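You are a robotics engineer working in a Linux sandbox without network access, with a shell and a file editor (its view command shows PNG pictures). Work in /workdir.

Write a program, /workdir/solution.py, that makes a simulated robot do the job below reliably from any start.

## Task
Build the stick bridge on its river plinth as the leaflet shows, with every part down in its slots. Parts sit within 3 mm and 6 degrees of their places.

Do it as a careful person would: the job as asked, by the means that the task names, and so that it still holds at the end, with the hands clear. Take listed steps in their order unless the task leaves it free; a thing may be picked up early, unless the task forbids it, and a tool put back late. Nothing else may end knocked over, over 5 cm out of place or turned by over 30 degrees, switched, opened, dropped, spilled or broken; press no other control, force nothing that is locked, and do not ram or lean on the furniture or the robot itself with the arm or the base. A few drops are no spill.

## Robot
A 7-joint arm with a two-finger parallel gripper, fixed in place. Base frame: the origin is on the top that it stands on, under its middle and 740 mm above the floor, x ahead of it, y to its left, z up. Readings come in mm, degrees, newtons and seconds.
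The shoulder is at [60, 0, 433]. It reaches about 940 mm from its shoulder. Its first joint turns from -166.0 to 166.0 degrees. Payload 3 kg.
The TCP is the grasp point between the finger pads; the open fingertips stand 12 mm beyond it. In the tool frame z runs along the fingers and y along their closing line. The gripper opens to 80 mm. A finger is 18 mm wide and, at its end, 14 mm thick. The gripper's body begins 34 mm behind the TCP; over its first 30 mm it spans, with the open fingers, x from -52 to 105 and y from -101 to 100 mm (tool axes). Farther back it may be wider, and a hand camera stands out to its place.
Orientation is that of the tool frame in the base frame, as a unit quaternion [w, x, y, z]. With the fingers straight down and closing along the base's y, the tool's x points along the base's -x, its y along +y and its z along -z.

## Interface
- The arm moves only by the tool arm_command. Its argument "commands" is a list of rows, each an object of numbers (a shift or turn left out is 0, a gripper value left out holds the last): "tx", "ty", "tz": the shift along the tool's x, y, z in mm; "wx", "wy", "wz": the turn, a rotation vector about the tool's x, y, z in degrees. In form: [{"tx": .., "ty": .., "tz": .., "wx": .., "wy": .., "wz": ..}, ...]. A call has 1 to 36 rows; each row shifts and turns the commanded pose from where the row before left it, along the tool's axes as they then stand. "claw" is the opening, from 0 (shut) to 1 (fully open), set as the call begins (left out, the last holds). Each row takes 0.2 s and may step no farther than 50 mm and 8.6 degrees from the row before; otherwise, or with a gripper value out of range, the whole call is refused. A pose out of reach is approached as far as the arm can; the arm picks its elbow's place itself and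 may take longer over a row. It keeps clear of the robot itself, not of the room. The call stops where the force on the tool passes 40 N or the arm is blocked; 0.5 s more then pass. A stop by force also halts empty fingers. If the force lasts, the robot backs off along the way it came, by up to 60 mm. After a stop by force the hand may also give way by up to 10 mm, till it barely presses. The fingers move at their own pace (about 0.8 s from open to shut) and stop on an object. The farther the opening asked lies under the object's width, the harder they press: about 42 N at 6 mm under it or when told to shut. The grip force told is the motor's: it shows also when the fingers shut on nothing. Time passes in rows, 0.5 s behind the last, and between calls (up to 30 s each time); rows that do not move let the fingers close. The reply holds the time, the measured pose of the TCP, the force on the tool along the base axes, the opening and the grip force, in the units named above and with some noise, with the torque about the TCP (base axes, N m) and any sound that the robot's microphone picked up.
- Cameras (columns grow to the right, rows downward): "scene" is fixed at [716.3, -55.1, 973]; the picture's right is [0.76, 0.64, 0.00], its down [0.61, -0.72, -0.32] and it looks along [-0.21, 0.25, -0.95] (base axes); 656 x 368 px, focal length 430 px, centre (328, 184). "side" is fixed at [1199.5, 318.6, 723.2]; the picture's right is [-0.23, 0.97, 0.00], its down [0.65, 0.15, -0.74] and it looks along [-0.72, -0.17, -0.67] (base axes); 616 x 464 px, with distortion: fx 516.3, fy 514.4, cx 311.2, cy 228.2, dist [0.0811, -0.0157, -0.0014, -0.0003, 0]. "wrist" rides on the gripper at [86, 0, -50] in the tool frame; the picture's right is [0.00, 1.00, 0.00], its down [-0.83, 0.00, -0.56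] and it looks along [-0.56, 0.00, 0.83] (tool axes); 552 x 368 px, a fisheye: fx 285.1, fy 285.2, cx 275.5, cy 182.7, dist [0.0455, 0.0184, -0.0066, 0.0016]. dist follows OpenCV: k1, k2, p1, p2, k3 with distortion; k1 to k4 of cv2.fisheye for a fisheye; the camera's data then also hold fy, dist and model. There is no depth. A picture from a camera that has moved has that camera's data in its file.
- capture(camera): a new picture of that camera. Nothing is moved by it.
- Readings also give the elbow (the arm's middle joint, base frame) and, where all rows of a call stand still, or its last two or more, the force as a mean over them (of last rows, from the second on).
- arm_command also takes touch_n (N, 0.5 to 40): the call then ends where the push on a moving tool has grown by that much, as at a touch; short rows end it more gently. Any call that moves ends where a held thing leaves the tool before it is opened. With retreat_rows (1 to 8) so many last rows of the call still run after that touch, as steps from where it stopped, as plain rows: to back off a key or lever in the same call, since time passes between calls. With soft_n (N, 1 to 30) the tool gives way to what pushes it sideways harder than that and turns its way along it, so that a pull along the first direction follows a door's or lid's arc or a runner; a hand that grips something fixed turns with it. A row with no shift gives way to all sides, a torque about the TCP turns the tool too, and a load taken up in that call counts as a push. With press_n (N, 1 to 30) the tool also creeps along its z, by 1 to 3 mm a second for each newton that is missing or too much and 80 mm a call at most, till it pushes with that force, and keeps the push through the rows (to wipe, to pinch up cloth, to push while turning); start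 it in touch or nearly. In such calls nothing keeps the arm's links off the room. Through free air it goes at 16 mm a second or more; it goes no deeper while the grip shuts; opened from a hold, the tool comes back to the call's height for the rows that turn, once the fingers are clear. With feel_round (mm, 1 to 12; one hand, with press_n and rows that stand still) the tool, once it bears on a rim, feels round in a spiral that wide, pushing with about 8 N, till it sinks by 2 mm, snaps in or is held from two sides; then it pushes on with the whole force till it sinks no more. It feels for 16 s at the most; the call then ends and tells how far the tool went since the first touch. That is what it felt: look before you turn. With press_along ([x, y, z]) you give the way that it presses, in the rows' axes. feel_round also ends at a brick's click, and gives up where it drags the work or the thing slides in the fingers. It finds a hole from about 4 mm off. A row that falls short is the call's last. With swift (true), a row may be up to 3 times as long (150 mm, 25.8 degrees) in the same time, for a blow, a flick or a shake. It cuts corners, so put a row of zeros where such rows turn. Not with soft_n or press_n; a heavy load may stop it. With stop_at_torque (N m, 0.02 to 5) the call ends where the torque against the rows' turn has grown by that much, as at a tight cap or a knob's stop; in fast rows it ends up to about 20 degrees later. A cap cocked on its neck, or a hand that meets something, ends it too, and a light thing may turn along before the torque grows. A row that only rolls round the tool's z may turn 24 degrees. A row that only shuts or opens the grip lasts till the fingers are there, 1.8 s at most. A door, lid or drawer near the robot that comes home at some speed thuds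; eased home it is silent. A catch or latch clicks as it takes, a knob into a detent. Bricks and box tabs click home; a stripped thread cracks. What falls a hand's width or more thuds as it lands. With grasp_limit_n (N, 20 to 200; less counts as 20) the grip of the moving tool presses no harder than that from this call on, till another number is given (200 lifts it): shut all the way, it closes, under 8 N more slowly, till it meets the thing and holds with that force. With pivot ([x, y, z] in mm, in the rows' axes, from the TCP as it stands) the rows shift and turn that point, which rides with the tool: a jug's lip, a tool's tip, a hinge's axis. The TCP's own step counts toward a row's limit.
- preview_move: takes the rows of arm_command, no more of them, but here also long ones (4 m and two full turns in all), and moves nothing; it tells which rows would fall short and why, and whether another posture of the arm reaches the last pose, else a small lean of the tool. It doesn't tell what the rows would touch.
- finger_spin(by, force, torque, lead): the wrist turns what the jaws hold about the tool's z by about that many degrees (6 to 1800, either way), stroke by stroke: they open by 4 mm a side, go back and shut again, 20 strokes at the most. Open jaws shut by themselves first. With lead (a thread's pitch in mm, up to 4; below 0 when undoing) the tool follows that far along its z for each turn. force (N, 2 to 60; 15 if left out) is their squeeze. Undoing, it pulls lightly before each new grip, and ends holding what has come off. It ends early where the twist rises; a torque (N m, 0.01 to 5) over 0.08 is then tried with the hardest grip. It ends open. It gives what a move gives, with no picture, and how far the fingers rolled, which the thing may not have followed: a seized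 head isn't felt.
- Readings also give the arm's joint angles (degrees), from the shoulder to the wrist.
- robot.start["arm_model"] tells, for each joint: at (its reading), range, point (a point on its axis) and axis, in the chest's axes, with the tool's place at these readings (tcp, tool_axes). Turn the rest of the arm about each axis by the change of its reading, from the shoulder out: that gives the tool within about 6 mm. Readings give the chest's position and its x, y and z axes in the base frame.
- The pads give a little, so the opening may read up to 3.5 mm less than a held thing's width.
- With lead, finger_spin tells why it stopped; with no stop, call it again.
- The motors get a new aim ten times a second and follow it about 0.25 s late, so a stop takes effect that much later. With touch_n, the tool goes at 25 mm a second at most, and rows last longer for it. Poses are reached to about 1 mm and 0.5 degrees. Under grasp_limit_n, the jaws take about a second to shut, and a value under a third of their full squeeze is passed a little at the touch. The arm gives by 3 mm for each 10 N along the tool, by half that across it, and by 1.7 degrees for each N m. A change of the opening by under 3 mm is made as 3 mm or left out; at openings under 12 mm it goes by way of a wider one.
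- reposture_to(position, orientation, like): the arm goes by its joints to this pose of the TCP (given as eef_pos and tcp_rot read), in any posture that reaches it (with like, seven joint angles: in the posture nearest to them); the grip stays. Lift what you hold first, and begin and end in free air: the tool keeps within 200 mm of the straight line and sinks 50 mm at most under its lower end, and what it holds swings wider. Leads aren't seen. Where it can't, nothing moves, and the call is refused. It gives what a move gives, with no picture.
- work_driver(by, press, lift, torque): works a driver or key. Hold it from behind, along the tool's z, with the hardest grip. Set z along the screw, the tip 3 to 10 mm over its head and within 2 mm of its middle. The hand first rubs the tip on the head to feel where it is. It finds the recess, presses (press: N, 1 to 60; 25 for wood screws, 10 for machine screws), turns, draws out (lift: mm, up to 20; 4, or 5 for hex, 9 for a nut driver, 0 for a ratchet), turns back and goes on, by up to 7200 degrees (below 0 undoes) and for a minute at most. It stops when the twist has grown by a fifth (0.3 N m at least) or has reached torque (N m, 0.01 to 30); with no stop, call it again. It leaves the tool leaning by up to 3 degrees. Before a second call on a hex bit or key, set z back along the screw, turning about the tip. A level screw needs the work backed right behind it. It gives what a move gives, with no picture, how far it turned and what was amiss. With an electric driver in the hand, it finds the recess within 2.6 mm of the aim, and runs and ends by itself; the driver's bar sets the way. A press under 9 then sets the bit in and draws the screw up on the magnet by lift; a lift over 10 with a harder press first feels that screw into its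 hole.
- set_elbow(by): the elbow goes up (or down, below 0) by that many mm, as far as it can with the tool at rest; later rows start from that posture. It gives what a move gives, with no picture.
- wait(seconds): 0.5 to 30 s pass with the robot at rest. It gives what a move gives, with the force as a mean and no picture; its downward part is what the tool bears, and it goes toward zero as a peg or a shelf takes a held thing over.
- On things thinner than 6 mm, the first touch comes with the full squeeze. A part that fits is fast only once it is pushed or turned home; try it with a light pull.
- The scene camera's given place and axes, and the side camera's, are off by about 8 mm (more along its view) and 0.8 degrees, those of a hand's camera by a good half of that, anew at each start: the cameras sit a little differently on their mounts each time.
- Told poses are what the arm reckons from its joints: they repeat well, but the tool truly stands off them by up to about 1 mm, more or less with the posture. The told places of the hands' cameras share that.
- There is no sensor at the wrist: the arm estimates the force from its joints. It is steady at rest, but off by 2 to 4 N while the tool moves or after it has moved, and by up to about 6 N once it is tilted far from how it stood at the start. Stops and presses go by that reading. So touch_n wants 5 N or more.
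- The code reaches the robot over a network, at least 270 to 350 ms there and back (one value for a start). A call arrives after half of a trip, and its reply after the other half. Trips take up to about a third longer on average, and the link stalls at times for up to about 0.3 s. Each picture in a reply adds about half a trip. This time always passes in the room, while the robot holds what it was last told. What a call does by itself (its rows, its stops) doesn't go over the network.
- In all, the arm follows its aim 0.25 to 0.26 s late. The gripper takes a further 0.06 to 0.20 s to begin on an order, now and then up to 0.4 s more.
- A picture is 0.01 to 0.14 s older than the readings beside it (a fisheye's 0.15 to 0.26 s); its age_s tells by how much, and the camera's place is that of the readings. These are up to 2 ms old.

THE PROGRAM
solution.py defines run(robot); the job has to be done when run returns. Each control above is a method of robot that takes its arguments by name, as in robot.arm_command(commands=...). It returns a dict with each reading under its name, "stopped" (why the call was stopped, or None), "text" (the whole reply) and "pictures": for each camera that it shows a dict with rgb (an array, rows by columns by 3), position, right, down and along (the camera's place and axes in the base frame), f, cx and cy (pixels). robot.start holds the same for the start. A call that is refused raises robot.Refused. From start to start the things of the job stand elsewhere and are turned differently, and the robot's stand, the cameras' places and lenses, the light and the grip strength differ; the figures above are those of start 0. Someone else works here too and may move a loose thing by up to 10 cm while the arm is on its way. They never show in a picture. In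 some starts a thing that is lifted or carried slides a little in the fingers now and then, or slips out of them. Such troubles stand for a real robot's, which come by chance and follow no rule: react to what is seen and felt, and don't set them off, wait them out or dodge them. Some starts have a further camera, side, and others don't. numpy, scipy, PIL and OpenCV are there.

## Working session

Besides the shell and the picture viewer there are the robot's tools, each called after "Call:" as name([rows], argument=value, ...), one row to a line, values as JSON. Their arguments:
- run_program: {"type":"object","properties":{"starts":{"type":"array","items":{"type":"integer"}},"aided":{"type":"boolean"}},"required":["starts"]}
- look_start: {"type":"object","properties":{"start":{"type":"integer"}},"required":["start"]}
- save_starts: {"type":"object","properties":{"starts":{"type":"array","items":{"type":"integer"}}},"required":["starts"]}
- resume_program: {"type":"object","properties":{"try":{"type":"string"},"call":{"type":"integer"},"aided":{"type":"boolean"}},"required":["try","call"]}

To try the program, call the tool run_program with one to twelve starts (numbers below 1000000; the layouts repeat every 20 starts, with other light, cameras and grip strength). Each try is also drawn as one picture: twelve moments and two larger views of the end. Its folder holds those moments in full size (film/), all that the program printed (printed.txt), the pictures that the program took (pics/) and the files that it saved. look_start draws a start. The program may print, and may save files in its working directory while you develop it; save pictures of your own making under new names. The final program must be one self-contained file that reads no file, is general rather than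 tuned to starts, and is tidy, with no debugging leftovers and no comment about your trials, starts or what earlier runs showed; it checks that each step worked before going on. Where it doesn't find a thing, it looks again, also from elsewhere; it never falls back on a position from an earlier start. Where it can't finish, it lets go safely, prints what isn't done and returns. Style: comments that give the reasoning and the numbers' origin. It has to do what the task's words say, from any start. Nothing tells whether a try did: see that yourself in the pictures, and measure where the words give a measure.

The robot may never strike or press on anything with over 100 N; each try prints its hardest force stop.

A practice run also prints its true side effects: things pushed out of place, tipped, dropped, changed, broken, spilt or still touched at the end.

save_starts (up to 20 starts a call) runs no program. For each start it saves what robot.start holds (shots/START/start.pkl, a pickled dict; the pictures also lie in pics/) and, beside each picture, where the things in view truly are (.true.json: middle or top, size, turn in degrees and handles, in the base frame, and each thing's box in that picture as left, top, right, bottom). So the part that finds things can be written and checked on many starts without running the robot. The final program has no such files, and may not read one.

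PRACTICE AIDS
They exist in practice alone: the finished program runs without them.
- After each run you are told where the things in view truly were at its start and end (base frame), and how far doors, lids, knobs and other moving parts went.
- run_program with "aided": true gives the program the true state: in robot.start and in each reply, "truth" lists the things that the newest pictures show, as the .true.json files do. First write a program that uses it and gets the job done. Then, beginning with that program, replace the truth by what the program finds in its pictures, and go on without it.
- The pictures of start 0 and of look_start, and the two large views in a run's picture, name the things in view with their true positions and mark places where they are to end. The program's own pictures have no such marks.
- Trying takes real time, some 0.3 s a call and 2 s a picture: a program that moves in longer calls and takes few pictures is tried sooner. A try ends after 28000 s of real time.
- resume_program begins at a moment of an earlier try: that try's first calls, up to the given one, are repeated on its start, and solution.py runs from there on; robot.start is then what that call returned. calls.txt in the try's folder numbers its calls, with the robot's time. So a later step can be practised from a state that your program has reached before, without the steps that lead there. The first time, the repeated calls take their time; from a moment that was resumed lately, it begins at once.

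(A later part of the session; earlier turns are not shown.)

```bash
cd /workdir; wc -l src/*.py dev/*.py; cat src/a_geometry.py
```

```text
   259 src/a_geometry.py
   243 src/b_vision.py
   163 src/c_search.py
   117 src/d_arm.py
   270 src/e_scene.py
   403 src/f_job.py
    28 dev/base.py
    22 dev/cam.py
    23 dev/dump.py
    26 dev/ex1.py
    54 dev/ex2.py
    20 dev/ex3.py
    59 dev/gridfit.py
    17 dev/hunt.py
    50 dev/lib.py
     8 dev/mont.py
    16 dev/orth.py
     6 dev/replay.py
    21 dev/t1.py
    23 dev/t2.py
    10 dev/t3.py
    41 dev/t4.py
    11 dev/t5.py
    13 dev/t6.py
    10 dev/t7.py
    27 dev/t8.py
    21 dev/t9.py
    36 dev/tail.py
    16 dev/truss.py
    18 dev/truss2.py
  2031 total
"""Builds the stick bridge in the leaflet's order: piers, decks, trusses, ties.

The kit's fits have about 0.5 mm of play and 1 mm bevels, while the hand camera's told place is
several mm off. So the program first measures the camera's mount against the plinth, and then
measures every part by fitting the edges of its model to pictures: where it lies, how it sits in
the fingers, where its slots are, and where it has ended up.

Lengths are in mm and angles in degrees. A pose is a 4 x 4 matrix, in the base frame unless said.
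"""
import contextlib
import functools
import itertools

import cv2
import numpy as np
from scipy.ndimage import map_coordinates, maximum_filter1d
from scipy.optimize import least_squares
from scipy.spatial import ConvexHull
from scipy.spatial.transform import Rotation


# ------------------------------------------------------------------------------------------ poses

def pose(shift=(0, 0, 0), turn=(0, 0, 0)):
    """The pose with this shift and this rotation vector."""
    T = np.eye(4)
    T[:3, :3] = cv2.Rodrigues(np.radians(np.asarray(turn, float)))[0]
    T[:3, 3] = shift
    return T


def inv(T):
    return np.linalg.inv(T)


def moved(T, points):
    return points @ T[:3, :3].T + T[:3, 3]


def turn_of(T):
    return Rotation.from_matrix(T[:3, :3]).as_rotvec(degrees=True)


def heading(v):
    return np.degrees(np.arctan2(v[1], v[0]))


def wrap(angle):
    return (angle + 180) % 360 - 180


def unit(v):
    return v / (np.linalg.norm(v, axis=-1, keepdims=True) + 1e-12)


def raised(T, dz):
    return pose((0, 0, dz)) @ T


def apart(A, B):
    """Distance and angle between two poses."""
    return np.linalg.norm(A[:3, 3] - B[:3, 3]), np.linalg.norm(turn_of(inv(A) @ B))


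def between(A, B, share):
    """The pose that lies this share of the way from A to B."""
    T = A @ pose(turn=share * turn_of(inv(A) @ B))
    T[:3, 3] = A[:3, 3] + share * (B[:3, 3] - A[:3, 3])
    return T


def tool_pose(place, yaw, lean=0):
    """Fingers down, the camera looking toward the heading yaw; a lean over 0 lifts the camera."""
    return pose(place, (0, 0, yaw)) @ pose(turn=(0, 180 + lean, 0))


def yaw_of(tool):
    return heading(tool[:3, 1]) - 90


HALF_TURN = pose(turn=(0, 0, 180))
RANDOM = np.random.default_rng(0)


# ----------------------------------------------------------------------------------------- shapes

def prism(outline, axis, low, high):
    """The corners of a convex outline that is drawn out along an axis."""
    outline = np.array(outline, float)
    return np.vstack([np.insert(outline, axis, end, axis=1) for end in (low, high)])


def box(x, y, z):
    return np.array(list(itertools.product(x, y, z)), float)


def rounded(half_length, radius, middle=0):
    """The outline of a stick with round ends."""
    arc = np.radians(np.linspace(-90, 90, 7))
    return [(side * (half_length - radius + radius * np.cos(a)), middle + radius * np.sin(a))
            for side in (1, -1) for a in arc]


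def both_sides(axis, *solids):
    mirror = np.where(np.arange(3) == axis, -1, 1)
    return [*solids, *(solid * mirror for solid in solids)]


class Shape:
    """A union of convex solids, with points along its edges for fitting and for clearance tests.

    marks are further edges that show in a picture: pairs of end points on a face that looks up.
    """

    def __init__(self, solids, marks=(), spacing=2.5):
        hulls = [ConvexHull(solid) for solid in solids]
        faces = [np.unique(hull.equations.round(6), axis=0) for hull in hulls]
        most = max(map(len, faces))
        self.planes = np.array([np.resize(f, (most, 4)) for f in faces], np.float32)
        self.corners = np.vstack(solids)
        self.low, self.high = self.corners.min(0), self.corners.max(0)
        self.middle = (self.low + self.high) / 2
        self.radius = np.linalg.norm(self.high - self.middle)

        def along(a, b, count):
            return a + (b - a) * (np.arange(count)[:, None] + 0.5) / count

        def edge(a, b, *normals):
            """Short edges get closer points: they alone tell where a long part lies lengthwise."""
            length = np.linalg.norm(b - a)
            count = int(min(length, 1.6 * np.sqrt(length)) + 0.9)
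            return [np.r_[point, unit(b - a), *normals] for point in along(a, b, count)]

        rows, skins = [], []
        for hull in hulls:
            skins.append([hull.points])
            for i, corner in itertools.product(range(len(hull.simplices)), range(3)):
                j = hull.neighbors[i, corner]
                one, other = hull.equations[i, :3], hull.equations[j, :3]
                if i < j and one @ other < 0.9999:
                    a, b = hull.points[np.delete(hull.simplices[i], corner)]
                    rows += edge(a, b, one, other)
                    skins[-1].append(along(a, b, int(np.linalg.norm(b - a) / spacing)))
        self.outlines = [np.vstack(skin) for skin in skins]
        self.skin, rows = np.vstack(self.outlines), np.array(rows)
        # An edge that another solid covers or continues is no edge of the whole.
        at, one, other = rows[:, :3], rows[:, 6:9], rows[:, 9:]
        free = np.all([self.distance(at + 0.2 * unit(way)) > 0
                       for way in (one + other, one - other, other - one)], axis=0)
        rows = rows[free]
        sharp = np.sum(rows[:, 6:9] * rows[:, 9:], axis=1) < 0.5
        up = (0, 0, 1)
        drawn = [row for a, b in marks for row in edge(np.array(a), np.array(b), up, up)]
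        self.sharp = np.r_[sharp, np.ones(len(drawn), bool)]
        rows = np.vstack([rows, *drawn])
        self.points, self.tangents, self.normals = rows[:, :3], rows[:, 3:6], rows[:, 6:]
        scatter = RANDOM.uniform(self.low - 8, self.high + 8, (20000, 3))
        outside = self.distance(scatter)
        self.inner, self.around = scatter[outside < -0.8][:150], scatter[np.abs(outside - 6) < 2][:150]

    def distance(self, points):
        """How far points lie outside (a lower bound; below 0 inside)."""
        sides = self.planes[..., :3] @ points.T.astype(np.float32) + self.planes[..., 3:]
        return sides.max(1).min(0)

    def hides(self, eye, points):
        """Whether the shape lies between the eye and each point."""
        start = (self.planes[..., :3] @ eye + self.planes[..., 3])[..., None].astype(np.float32)
        rate = self.planes[..., :3] @ (points - eye).T.astype(np.float32)
        cut = -start / np.where(np.abs(rate) < 1e-6, 1e-6, rate)
        enter = np.where(rate <= -1e-6, cut, 0).max(1)
        leave = np.where(rate > -1e-6, cut, 1).min(1)
        return (enter < leave).any(0)


def clearance(shape, T, other, other_T):
    """The gap between two placed shapes; exact only where it is small."""
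    gap = 50.0
    if np.linalg.norm(moved(T, shape.middle) - moved(other_T, other.middle)) \
            > shape.radius + other.radius + gap:
        return gap
    into = inv(other_T) @ T
    for solid, points in ((other, moved(into, shape.skin)), (shape, moved(inv(into), other.skin))):
        near = np.all((points > solid.low - 20) & (points < solid.high + 20), axis=1)
        gap = min(gap, solid.distance(points[near]).min() if near.any() else 20.0)
    return gap


def overlap(shape, T, other, other_T):
    """Whether two placed shapes take up the same room, by more than a fit's error."""
    return np.mean(other.distance(moved(inv(other_T) @ T, shape.inner)) < 0) > 0.1


# ---------------------------------------------------------------------------------------- the kit
# The sizes are those of the kit's parts, measured in close pictures to about 0.3 mm. Each part has
# x along it, y across it and z up, and looks the same after a half turn about z.

MODEL_ERROR = 0.3
BOARD_Z = 19        # top of the craft board over the table
BAY = 57            # the trusses' bay: ties are one bay apart and piers two
TRUSS_Y = 33        # middle of the piers' slots
POCKET_Z = 4        # floor of the plinth's pockets over its foot
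PIER_SEAT = 30      # decks and trusses rest this high on a pier
TRUSS_TOP = 61.5    # top chord's top over the bottom chord's underside
TIE_TEETH = 7       # a tie's teeth reach this far under its stick


def plinth_shape():
    bank = prism([(125.5, 4), (125.5, 10), (126.5, 11), (145, 11), (145, 4)], 1, -55, 55)
    water = prism([(11.5, 4), (11.5, 10), (12.5, 11), (101.5, 11), (102.5, 10), (102.5, 4)],
                  1, -43.5, 43.5)
    rail = prism([(42.5, 4), (42.5, 10), (43.5, 11), (55, 11), (55, 4)], 0, -126.5, 126.5)
    marks = [((x * 125.7, y * 44, 11.01), (x * 125.7, y * 54, 11.01))      # green meets blue
             for x in (1, -1) for y in (1, -1)]
    for middle, side in itertools.product((-2 * BAY, 0, 2 * BAY), (1, -1)):  # the pockets' floors
        marks += [((middle - 10, side * 42.45, 4.01), (middle + 10, side * 42.45, 4.01)),
                  ((middle + side * 11.45, -41, 4.01), (middle + side * 11.45, 41, 4.01))]
    return Shape([box((-145, 145), (-55, 55), (0, 4)), *both_sides(0, bank, water),
                  *both_sides(1, rail)], marks, spacing=3)


def pier_shape():
    outer = prism([(36.5, 30), (36.5, 39), (37.5, 40), (42, 40), (42, 30)], 1, -11, 11)
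    inner = prism([(26, 30), (26, 39), (27, 40), (28.5, 40), (29.5, 39), (29.5, 30)], 1, -11, 11)
    rib = prism([(-1.5, 30), (-1.5, 35), (-0.7, 36), (0.7, 36), (1.5, 35), (1.5, 30)], 0, -26, 26)
    return Shape([box((-42, 42), (-11, 11), (0, 30)), rib, *both_sides(0, outer, inner)], spacing=2)


def deck_shape():
    runner = box((-54.8, 54.8), (16, 25), (0, 6))
    joints = [((x, -6, 8.01), (x, 6, 8.01)) for x in range(-45, 46, 10)]     # between its planks
    return Shape([box((-54.8, 54.8), (-25, 25), (6, 8)), *both_sides(1, runner)], joints)


def truss_shape():
    """Its origin is on the underside of the bottom chord; two lugs hang 6 mm below that."""
    top = TRUSS_TOP
    chords = [prism(rounded(127, 4.5, 4.5), 1, 1, 3), prism(rounded(90, 4.5, top - 4.5), 1, 1, 3)]
    braces = [prism([(foot - 4.6, 4.5), (foot + 4.6, 4.5), (head + 4.6, top - 4.5),
                     (head - 4.6, top - 4.5)], 1, -1, 1)
              for foot, head in BAY * np.array([(0, 0.5), (1, 0.5), (1, 1.5), (2, 1.5)])]
    lug = (6.7, top), (6.7, 65), (8.7, 67), (12, 67), (12, top)
    lugs = [prism([(x + side * u, z) for u, z in lug], 1, -3, 3)
            for x, side in ((0, 1), (BAY, -1), (BAY, 1))]
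    hanging = prism([(12, 0), (12, -3), (15, -6), (18, -6), (18, 0)], 1, -3, 3)
    feet = [((x + side * u, -3, top + 0.01), (x + side * u, 3, top + 0.01))
            for x in (-BAY, 0, BAY) for side in (1, -1) for u in (6.7, 12)]
    return Shape([*both_sides(1, *chords), *both_sides(0, *braces, *lugs, hanging)], feet)


def tie_shape():
    inner = prism([(22, 7), (22, 0), (26.5, 0), (29.5, 3), (29.5, 7)], 1, -6, 6)
    outer = prism([(44, 7), (44, 0), (39.5, 0), (36.5, 3), (36.5, 7)], 1, -6, 6)
    return Shape([prism(rounded(48, 6), 2, 7, 13), *both_sides(0, inner, outer)], spacing=1.5)


SHAPES = {'plinth': plinth_shape(), 'pier': pier_shape(), 'deck': deck_shape(),
          'truss': truss_shape(), 'tie': tie_shape()}
BOARD = Shape([box((-370, 370), (-195, 105), (-BOARD_Z, 0))], spacing=10)      # in the plinth's frame
```

```bash
cd /workdir; cat src/b_vision.py src/c_search.py
```

```text
# --------------------------------------------------------------------------------------- pictures

def camera_pose(picture):
    """The camera's told pose: x right, y down, z along its view."""
    T = pose(picture['position'])
    axes = np.column_stack([picture[name] for name in ('right', 'down', 'along')])
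    T[:3, :3] = Rotation.from_matrix(axes).as_matrix()
    return T


def sample(image, pixels):
    """The image's values at pixels (any shape, last axis column and row); 0 outside."""
    flat = pixels.reshape(-1, 2).astype(np.float32)
    grid = np.resize(flat, (len(flat) // 1024 + 1, 1024, 2))     # remap limits a side's length
    values = cv2.remap(image, grid, None, cv2.INTER_LINEAR)
    return values.reshape(-1, *image.shape[2:])[:len(flat)].reshape(pixels.shape[:-1] + image.shape[2:])


def ramp(value, low, high):
    return np.clip((value - low) / (high - low), 0, 1)


def colours(rgb):
    """How surely each pixel shows each of the kit's materials (0 to 1).

    Ratios of the channels hardly change with the light. In the logarithms of red/green and
    green/blue, grey is near (0.05, 0.05), the board (0.5, 0.2), the woods (0.1, 0.3) to (0.55, 0.85)
    and the ties (0.2, 0.9); only the plinth's blue and green have less red than green.
    """
    r, g, b = cv2.split(np.log(rgb + 12))
    red, yellow = r - g, g - b
    paint = ramp(-red, 0.03, 0.1)
    bleached = ramp(rgb[..., 1], 238, 248) * ramp(yellow, 0.03, 0.06)     # a deck in full light
    wood = np.maximum(ramp(yellow - red / 3, 0.11, 0.18), bleached) * (1 - paint)
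    return {'paint': paint, 'wood': wood, 'yellow': ramp(yellow - 1.5 * red, 0.25, 0.45) * wood,
            'board': ramp(red, 0.25, 0.35) * (1 - wood)}


class View:
    """One picture, with the pose of its camera and the things of the robot that show in it."""

    def __init__(self, picture, camera, tool=None, blockers=()):
        self.picture, self.camera, self.tool, self.blockers = picture, camera, tool, list(blockers)
        self.rgb = cv2.GaussianBlur(picture['rgb'].astype(np.float32), (0, 0), 0.7)
        # Edges of colour count for more than edges of brightness, which shadows and grain make too.
        r, g, b = cv2.split(self.rgb)
        self.tones = cv2.merge([(r + g + b) / 3, 1.2 * (r - g), 1.5 * (g - b)])
        self.slopes = {}
        self.colours = colours(self.rgb)

    def pixels(self, points, frame=np.eye(4)):
        """Where points, given in a frame, show in the picture (OpenCV's lens models)."""
        x, y, z = np.moveaxis(moved(inv(self.camera) @ frame, points), -1, 0)
        p, k = self.picture, self.picture.get('dist', np.zeros(5))
        if p.get('model') == 'fisheye':
            r = np.hypot(x, y) + 1e-9
            angle = np.minimum(np.arctan2(r, z), 1.5)
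            scale = angle * np.polyval([*k[::-1], 1], angle ** 2) / r
        else:
            z = np.maximum(z, 1)
            r2 = np.minimum((x * x + y * y) / (z * z), 1)
            scale = (1 + r2 * (k[0] + r2 * k[1])) / z
        return np.stack([p['f'] * x * scale + p['cx'], p.get('fy', p['f']) * y * scale + p['cy']], -1)

    def shows(self, pixels, border=3):
        rows, columns = self.rgb.shape[:2]
        return np.all((pixels > border) & (pixels < (columns - 1 - border, rows - 1 - border)), -1)

    def hidden(self, points, frame, others):
        """Whether any of the placed shapes, or the hand, hides each point."""
        eye, hidden = self.camera[:3, 3], np.zeros(len(points), bool)
        points = moved(frame, points)
        rays = unit(points - eye)
        for shape, T in [*others, *self.blockers]:
            to_middle = moved(T, shape.middle) - eye
            near = ~hidden & (np.linalg.norm(np.cross(rays, to_middle), axis=1) < shape.radius)
            if near.any():
                into = inv(T)
                hidden[near] = shape.hides(moved(into, eye), moved(into, points[near]))
        return hidden

    def uncovered(self, placed):
        """A mask of the pixels that show neither the hand nor any of the placed shapes."""
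        mask = np.ones(self.rgb.shape[:2], np.uint8)
        for shape, T in [*placed, *self.blockers]:
            for outline in shape.outlines:
                ahead = moved(inv(self.camera) @ T, outline)[:, 2] > 5
                if ahead.sum() > 2:
                    pixels = self.pixels(outline[ahead], T).round().astype(np.int32)
                    cv2.fillConvexPoly(mask, cv2.convexHull(pixels), 0)
        return cv2.erode(mask, np.ones((7, 7), np.uint8), borderValue=0)

    def filled(self, shape, T, colour, others):
        """For each of a shape's inner points that is in view, whether the picture has this colour."""
        pixels = self.pixels(shape.inner, T)
        return sample(self.colours[colour], pixels)[self.shows(pixels) & ~self.hidden(shape.inner, T, others)]

    def edges(self, shape, T, placed):
        """A shape's edge points that no placed shape hides, and the edges' directions there."""
        sight = unit(moved(inv(T), self.camera[:3, 3]) - shape.points)
        one, other = (np.sum(n * sight, 1) for n in np.split(shape.normals, 2, axis=1))
        outline = (one > 0) != (other > 0)
        # A face that is seen nearly edge-on is too thin a stripe to have two edges.
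        crease = shape.sharp & (np.minimum(one, other) > 0.2)
        crosswise = np.abs(np.sum(shape.tangents * sight, 1)) < 0.95
        use = np.flatnonzero((outline | crease) & crosswise & self.shows(self.pixels(shape.points, T)))
        lifted = shape.points[use] + 0.15 * unit(shape.normals[use, :3] + shape.normals[use, 3:])
        use = use[~self.hidden(lifted, T, placed)]
        return shape.points[use], shape.tangents[use]

    def across(self, points, tangents, T):
        """Pixels of edge points, with the unit vectors across their edges."""
        at = self.pixels(points, T)
        along = unit(self.pixels(points + 0.2 * tangents, T) - at)
        return at, along[..., ::-1] * (1, -1)

    def zoom(self, points, T):
        """Pixels to the mm at each point."""
        return self.picture['f'] / np.linalg.norm(moved(T, points) - self.camera[:3, 3], axis=1)

    def match(self, at, normal, reach):
        """How far across each edge the picture's own edge lies, and how clear that is (0 to 1)."""
        most = np.ceil(np.max(reach)) + 8
        steps = np.arange(-most, most + 0.1, 0.5)
        lines = at[:, None] + steps[:, None] * normal[:, None]
        along = (normal[:, ::-1] * (1, -1))[:, None]
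        profile = sum(sample(self.tones, lines + k * along) for k in (-1.2, 0, 1.2)) / 3
        slope = np.linalg.norm(profile[:, 2:] - profile[:, :-2], axis=2)
        slope *= self.shows(lines[:, 1:-1], 1) / (30 + profile[:, 12:-12, 0].mean(1, keepdims=True))
        before, here, after, steps = slope[:, 11:-13], slope[:, 12:-12], slope[:, 13:-11], steps[13:-13]
        # Grain and stacked sticks make rows of edges; a part's own edge has a quiet side.
        busy = cv2.dilate(slope, np.ones((1, 9)))
        strength = np.maximum(here - np.minimum(busy[:, 4:-20], busy[:, 20:-4]), 0)
        merit = ((here >= before) & (here > after)) * np.minimum(strength, 0.25) ** 0.7 \
            * np.exp(-(steps / np.reshape(reach, (-1, 1))) ** 2)
        pick = np.arange(len(at)), merit.argmax(1)
        before, here, after = before[pick], here[pick], after[pick]
        fine = np.clip(0.5 * (before - after) / (before - 2 * here + after - 1e-9), -1, 1)
        return steps[pick[1]] + 0.5 * fine, ramp(strength[pick], 0.01, 0.06) * (merit[pick] > 0)

    def edginess(self, at, normal, blur):
        """How much the picture has an edge of this direction near each pixel (0 to 1)."""
        if blur not in self.slopes:
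            light = 30 + cv2.GaussianBlur(self.tones[..., 0], (0, 0), 3)
            dx, dy = (cv2.Sobel(self.tones, -1, k, 1 - k) / 8 / light[..., None] for k in (1, 0))
            # With its angle doubled, an edge's direction can be averaged whichever side is lighter.
            field = cv2.merge([np.sum(dx * dx - dy * dy, 2), np.sum(2 * dx * dy, 2)])
            size = np.linalg.norm(field, axis=2, keepdims=True) + 1e-9
            field *= np.clip((np.sqrt(size) - 0.015) / 0.12, 0, 1) / size
            self.slopes[blur] = cv2.GaussianBlur(field, (0, 0), blur)
        field = sample(self.slopes[blur], at)
        x, y = normal[..., 0], normal[..., 1]
        return np.maximum(field[..., 0] * (x * x - y * y) + field[..., 1] * 2 * x * y, 0)


ROUNDS = ((2, 4), (1, 3), (0.5, 2), (0.4, 1.5))      # an edge is sought within so many mm or pixels


def adjust(group, views, place, spread, others, rounds=ROUNDS):
    """Fits the edges of a rigid group of placed shapes to pictures.

    place(x, view) is the motion of the group for the unknowns x, and spread is how far each unknown
    may be expected to lie from 0. Gives x, and the share of the edges that were found in place.
    """
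    spread = np.asarray(spread, float)
    x, share = np.zeros(len(spread)), 0.0
    nudges = np.eye(len(x)) * 0.01
    for mm, pixels in rounds:
        found = []
        for view in views:
            motion, nudged = place(x, view), [place(x + d, view) for d in nudges]
            placed = [(shape, motion @ T) for shape, T in group]
            for shape, T in group:
                points, tangents = view.edges(shape, motion @ T, [*placed, *others])
                if len(points):
                    at, normal = view.across(points, tangents, motion @ T)
                    zoom = view.zoom(points, motion @ T)
                    reach = np.maximum(pixels, mm * zoom)
                    found.append(np.column_stack(
                        [*view.match(at, normal, reach), reach, np.maximum(1, MODEL_ERROR * zoom),
                         *(np.sum((view.pixels(points, M @ T) - at) * normal, 1) / 0.01 for M in nudged)]))
        if sum(map(len, found)) < 20:
            return x, 0.0
        found = np.vstack(found)
        (miss, clear, reach, play), slope = found[:, :4].T, found[:, 4:]
        step = np.zeros(len(x))
        for scale in np.geomspace(1, 0.3, 5):       # sheds wrong matches by degrees
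            weight = clear / play ** 2 / (1 + ((miss - slope @ step) / (scale * reach)) ** 2) ** 2
            step = np.linalg.solve(slope.T @ (weight[:, None] * slope) + np.diag(spread ** -2),
                                   slope.T @ (weight * miss) - x / spread ** 2)
        x = x + step
        share = np.mean(clear * np.exp(-((miss - slope @ step) / play) ** 2 / 2))
    return x, share


def fit_group(group, frame, views, others, spread, rounds=ROUNDS):
    """The motion that fits a group; spread is for shifts and turns along the frame's axes."""
    back = inv(frame)

    def place(x, view=None):
        return frame @ pose(x[:3], x[3:]) @ back

    x, share = adjust(group, views, place, spread, others, rounds)
    return place(x), share


def fit(shape, T, views, others, spread, frame=None):
    """A shape's pose near T; spread is about its middle along the base axes, or in a given frame."""
    frame = pose(moved(T, shape.middle)) if frame is None else frame
    motion, share = fit_group([(shape, T)], frame, views, others, spread)
    return motion @ T, share


def ranked(shape, poses, views, others, step):
    """Poses that lie step mm apart near the first one, those that meet most edges first."""
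    poses = np.array(poses)
    turns, score = poses[:, :3, :3].transpose(0, 2, 1), np.zeros(len(poses))
    for view in views:
        points, tangents = view.edges(shape, poses[0], [(shape, poses[0]), *others])
        if len(points):
            every = len(points) // 150 + 1
            blur = max(1, round(step * np.median(view.zoom(points, poses[0])) / 2))
            points, tangents = points[::every], tangents[::every]
            at, normal = view.across(points @ turns + poses[:, None, :3, 3], tangents @ turns, np.eye(4))
            score += every * view.edginess(at, normal, blur).sum(1)
    return poses[np.argsort(-score)]


def best_fit(shape, poses, step, views, others, spread, frame=None):
    """The best fit from the first pose and from the likeliest others, and its share of edges.

    Wood grain and the joints between sticks are edges too, so one fit alone may lock on to them.
    The first pose is the expected one: a fit from another must be clearly better.
    """
    starts = [poses[0]]
    for T in ranked(shape, poses, views, others, step)[:300]:
        if len(starts) < 7 and all(np.abs(moved(T - old, shape.corners)).max() > 2 * step for old in starts):
            starts.append(T)
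    fits = [fit(shape, T, views, others, spread, frame) for T in starts]
    T, _ = max(fits, key=lambda found: found[1] + 0.03 * (found is fits[0]))
    return fit(shape, T, views, others, spread, frame)


# ----------------------------------------------------------------------------------------- search

class Plan:
    """A level grid over the table, on which pictures are laid out as if seen from straight above."""

    def __init__(self, frame, half_x, half_y, cell):
        self.frame, self.cell = frame, cell
        self.x, self.y = np.meshgrid(np.arange(-half_x, half_x + 1, cell),
                                     np.arange(-half_y, half_y + 1, cell))

    def points(self, z):
        flat = np.stack([self.x, self.y, np.zeros(self.x.shape)], -1)
        return moved(self.frame, flat) * (1, 1, 0) + (0, 0, z)

    def layer(self, views, colour, z, known=()):
        """Where at height z all pictures that have a say show a colour: the things that high."""
        points = self.points(z)
        least = np.full(self.x.shape, 2, np.float32)
        for view in views:
            pixels = view.pixels(points)
            shown = sample(view.uncovered(known), pixels) > 0
            least[shown] = np.minimum(least, sample(view.colours[colour], pixels))[shown]
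        return np.where(least > 1, 0, least)

    def stencil(self, outlines, yaw, grow=0):
        """Convex outlines, turned by yaw about the stencil's middle and grown by so many mm."""
        half = int((max(np.linalg.norm(o[:, :2], axis=1).max() for o in outlines) + 15) / self.cell)
        fine = np.zeros((8 * half + 4,) * 2, np.uint8)       # four times as fine, for soft borders
        for outline in outlines:
            corners = moved(pose(turn=(0, 0, yaw)), outline)[:, :2] * 4 / self.cell + 4 * half + 1.5
            cv2.fillConvexPoly(fine, cv2.convexHull(corners.round().astype(np.int32)), 1)
        inside = cv2.distanceTransform(1 - fine, cv2.DIST_L2, 3) <= 4 * grow / self.cell
        return cv2.resize(inside.astype(np.float32), (2 * half + 1,) * 2, interpolation=cv2.INTER_AREA)

    def matches(self, layer, outlines, count, turns=180):
        """The level poses where the layer fills the outlines best and a rim round them least."""
        radius = max(np.linalg.norm(o[:, :2], axis=1).max() for o in outlines)
        yaws = np.arange(0, turns, min(8, np.degrees(2.5 * self.cell / radius)))
        best, best_yaw = np.full(layer.shape, -1.0), np.zeros(layer.shape)
        for yaw in yaws:
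            inside = self.stencil(outlines, yaw)
            rim = self.stencil(outlines, yaw, 13) - self.stencil(outlines, yaw, 4)
            score = cv2.filter2D(layer, -1, inside / inside.sum() - 1.5 * rim / rim.sum(),
                                 borderType=cv2.BORDER_REPLICATE)
            best_yaw[score > best] = yaw
            best = np.maximum(best, score)
        found = []
        for _ in range(count):
            peak = np.unravel_index(best.argmax(), best.shape)
            T = pose((self.x[peak], self.y[peak], 0), (0, 0, best_yaw[peak]))
            found.append((best[peak], raised(self.frame, -self.frame[2, 3]) @ T))
            along, across, _ = np.abs(moved(inv(T), np.dstack([self.x, self.y, 0 * self.x]))).transpose(2, 0, 1)
            best[(along < 0.7 * radius) & (across < 15)] = -1
        return found


def either_way(most, step):
    """0 first, then steps of this size up to most on both sides."""
    return sorted(np.arange(-(most // step), most // step + 1) * step, key=abs)


def locate(shape, T, views, others, reach, turn, spread):
    """Finds a shape that lies within reach mm and turn degrees of T: its pose and share of edges."""
    step, at = max(reach / 5, 1), pose(moved(T, shape.middle))
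    turned = [at @ pose(turn=(0, 0, a)) @ inv(at) @ T
              for a in either_way(turn, np.degrees(step / shape.radius))]
    shifts = [pose((x, y, 0)) for x, y in itertools.product(either_way(reach, step), repeat=2)]
    poses = (np.array(shifts)[:, None] @ turned).reshape(-1, 4, 4)
    return best_fit(shape, poses, step, views, others, spread)


def pin_down(shape, T, views, others, spread):
    """As locate, for a stencil's match: that of a long part may be far off along its length."""
    T, _ = locate(shape, T, views, others, 5, 5, spread)
    slid = [T @ pose((x, 0, 0)) for x in either_way(0.4 * shape.radius, 1)]
    return best_fit(shape, slid, 1, views, others, spread)


def jittered(shape, poses, step):
    """Poses of a shape, shifted and turned at random so that its corners move by about step mm."""
    size = shape.high - shape.middle
    levers = np.hypot(np.roll(size, 1), np.roll(size, 2))
    jitter = np.tile(np.eye(4), (len(poses), 1, 1))
    jitter[:, :3, :3] = Rotation.from_rotvec(RANDOM.normal(0, step / levers, (len(poses), 3))).as_matrix()
    jitter[:, :3, 3] = RANDOM.normal(0, step, (len(poses), 3))
    return poses @ pose(shape.middle) @ jitter @ pose(-shape.middle)


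class Space:
    """A block of cells over the table, for finding a part that may lie in any way.

    A cell is 1 where all pictures show the part's colour, and -1 where one picture rules it out or
    where there is no room. Pixels that a known part of that colour covers have no say.
    """

    CELL = 2.5

    def __init__(self, middle, half, views, colour, alike, unlike, ground):
        self.low = np.array([*(middle[:2] - half), 0])
        counts = (np.array([2 * half, 2 * half, 150]) / self.CELL).astype(int)
        self.cells = (self.low + self.CELL * np.moveaxis(np.indices(counts), 0, -1)).astype(np.float32)
        self.views, self.solid = views, [*alike, *unlike, *ground]
        says = []
        for view in views:
            say = (2 * view.colours[colour] - 1) * view.uncovered(alike)
            says.append(sample(np.where(view.uncovered(unlike), say, say.clip(0)), view.pixels(self.cells)))
        against = np.min(says, 0).clip(-1, 0)
        self.value = against + (1 + against) * np.mean(np.clip(says, 0, 1), 0)
        for shape, T in self.solid:
            corners = moved(T, shape.corners)
            near = np.all((self.cells > corners.min(0)) & (self.cells < corners.max(0)), -1)
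            inside = shape.distance(moved(inv(T), self.cells[near])) < -1
            self.value[near] = np.where(inside, -1, self.value[near])

    def score(self, shape, poses):
        """High where a shape is filled and has nothing around it."""
        def values(points):
            at = points @ poses[:, :3, :3].transpose(0, 2, 1) + poses[:, None, :3, 3]
            at = np.moveaxis((at - self.low) / self.CELL, -1, 0)
            return map_coordinates(self.value, at, order=1, cval=-1)

        return values(shape.inner).mean(1) - values(shape.around).clip(0).mean(1)

    def breed(self, shape, rest):
        """A pose that scores well, bred from random ones that begin with the turn rest."""
        chance = self.value.clip(0.001).ravel().astype(float) ** 3
        cells = self.cells.reshape(-1, 3)[RANDOM.choice(chance.size, 4000, p=chance / chance.sum())]
        poses = np.array([pose(cell, (0, 0, RANDOM.uniform(0, 360))) @ rest @ pose(-RANDOM.choice(shape.inner))
                          for cell in cells])
        for step in np.geomspace(4, 0.4, 14):
            best = poses[np.argsort(-self.score(shape, poses))[:len(poses) // 15]]
            poses = np.vstack([best, jittered(shape, np.resize(best, (1200, 4, 4)), step)])
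        return poses[0]

    def rests(self, shape, T):
        """Whether a shape neither cuts into things nor floats higher than a rack would hold it."""
        gaps = [clearance(shape, T, *thing) for thing in self.solid]
        return -4 < min(moved(T, shape.corners)[:, 2].min(), *gaps) < 10

    def polish(self, shape, T):
        near = jittered(shape, np.array([T] * 3000), 2)
        slid = [T @ pose((x, 0, 0)) for x in either_way(0.15 * shape.radius, 1)]
        T, share = best_fit(shape, [*slid, *near], 1.5, self.views, self.solid, (3, 3, 3, 4, 4, 4))
        return T, share * self.rests(shape, T)

    def find(self, shape):
        """The pose in which a shape shows best, and its share of edges.

        The colours bring it near. Which side is down they can hardly tell, but the edges can.
        """
        found = []
        for turn in ((0, 0, 0), (90, 0, 0), (-90, 0, 0), (180, 0, 0), (0, 90, 0)):
            found.append(self.polish(shape, self.breed(shape, pose(turn=turn))))
            debug('   hunt', turn, vec(found[-1][0]), found[-1][1])
        T, _ = max(found, key=lambda fitted: fitted[1])
        flipped = [T @ pose(shape.middle) @ pose(turn=(a, 0, 0)) @ pose(-shape.middle) for a in (0, 180)]
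        return max((*found, *(self.polish(shape, T) for T in flipped)), key=lambda fitted: fitted[1])


def pose_name(T):
    return f'({T[0, 3]:.0f}, {T[1, 3]:.0f}, {T[2, 3]:.0f})'
```

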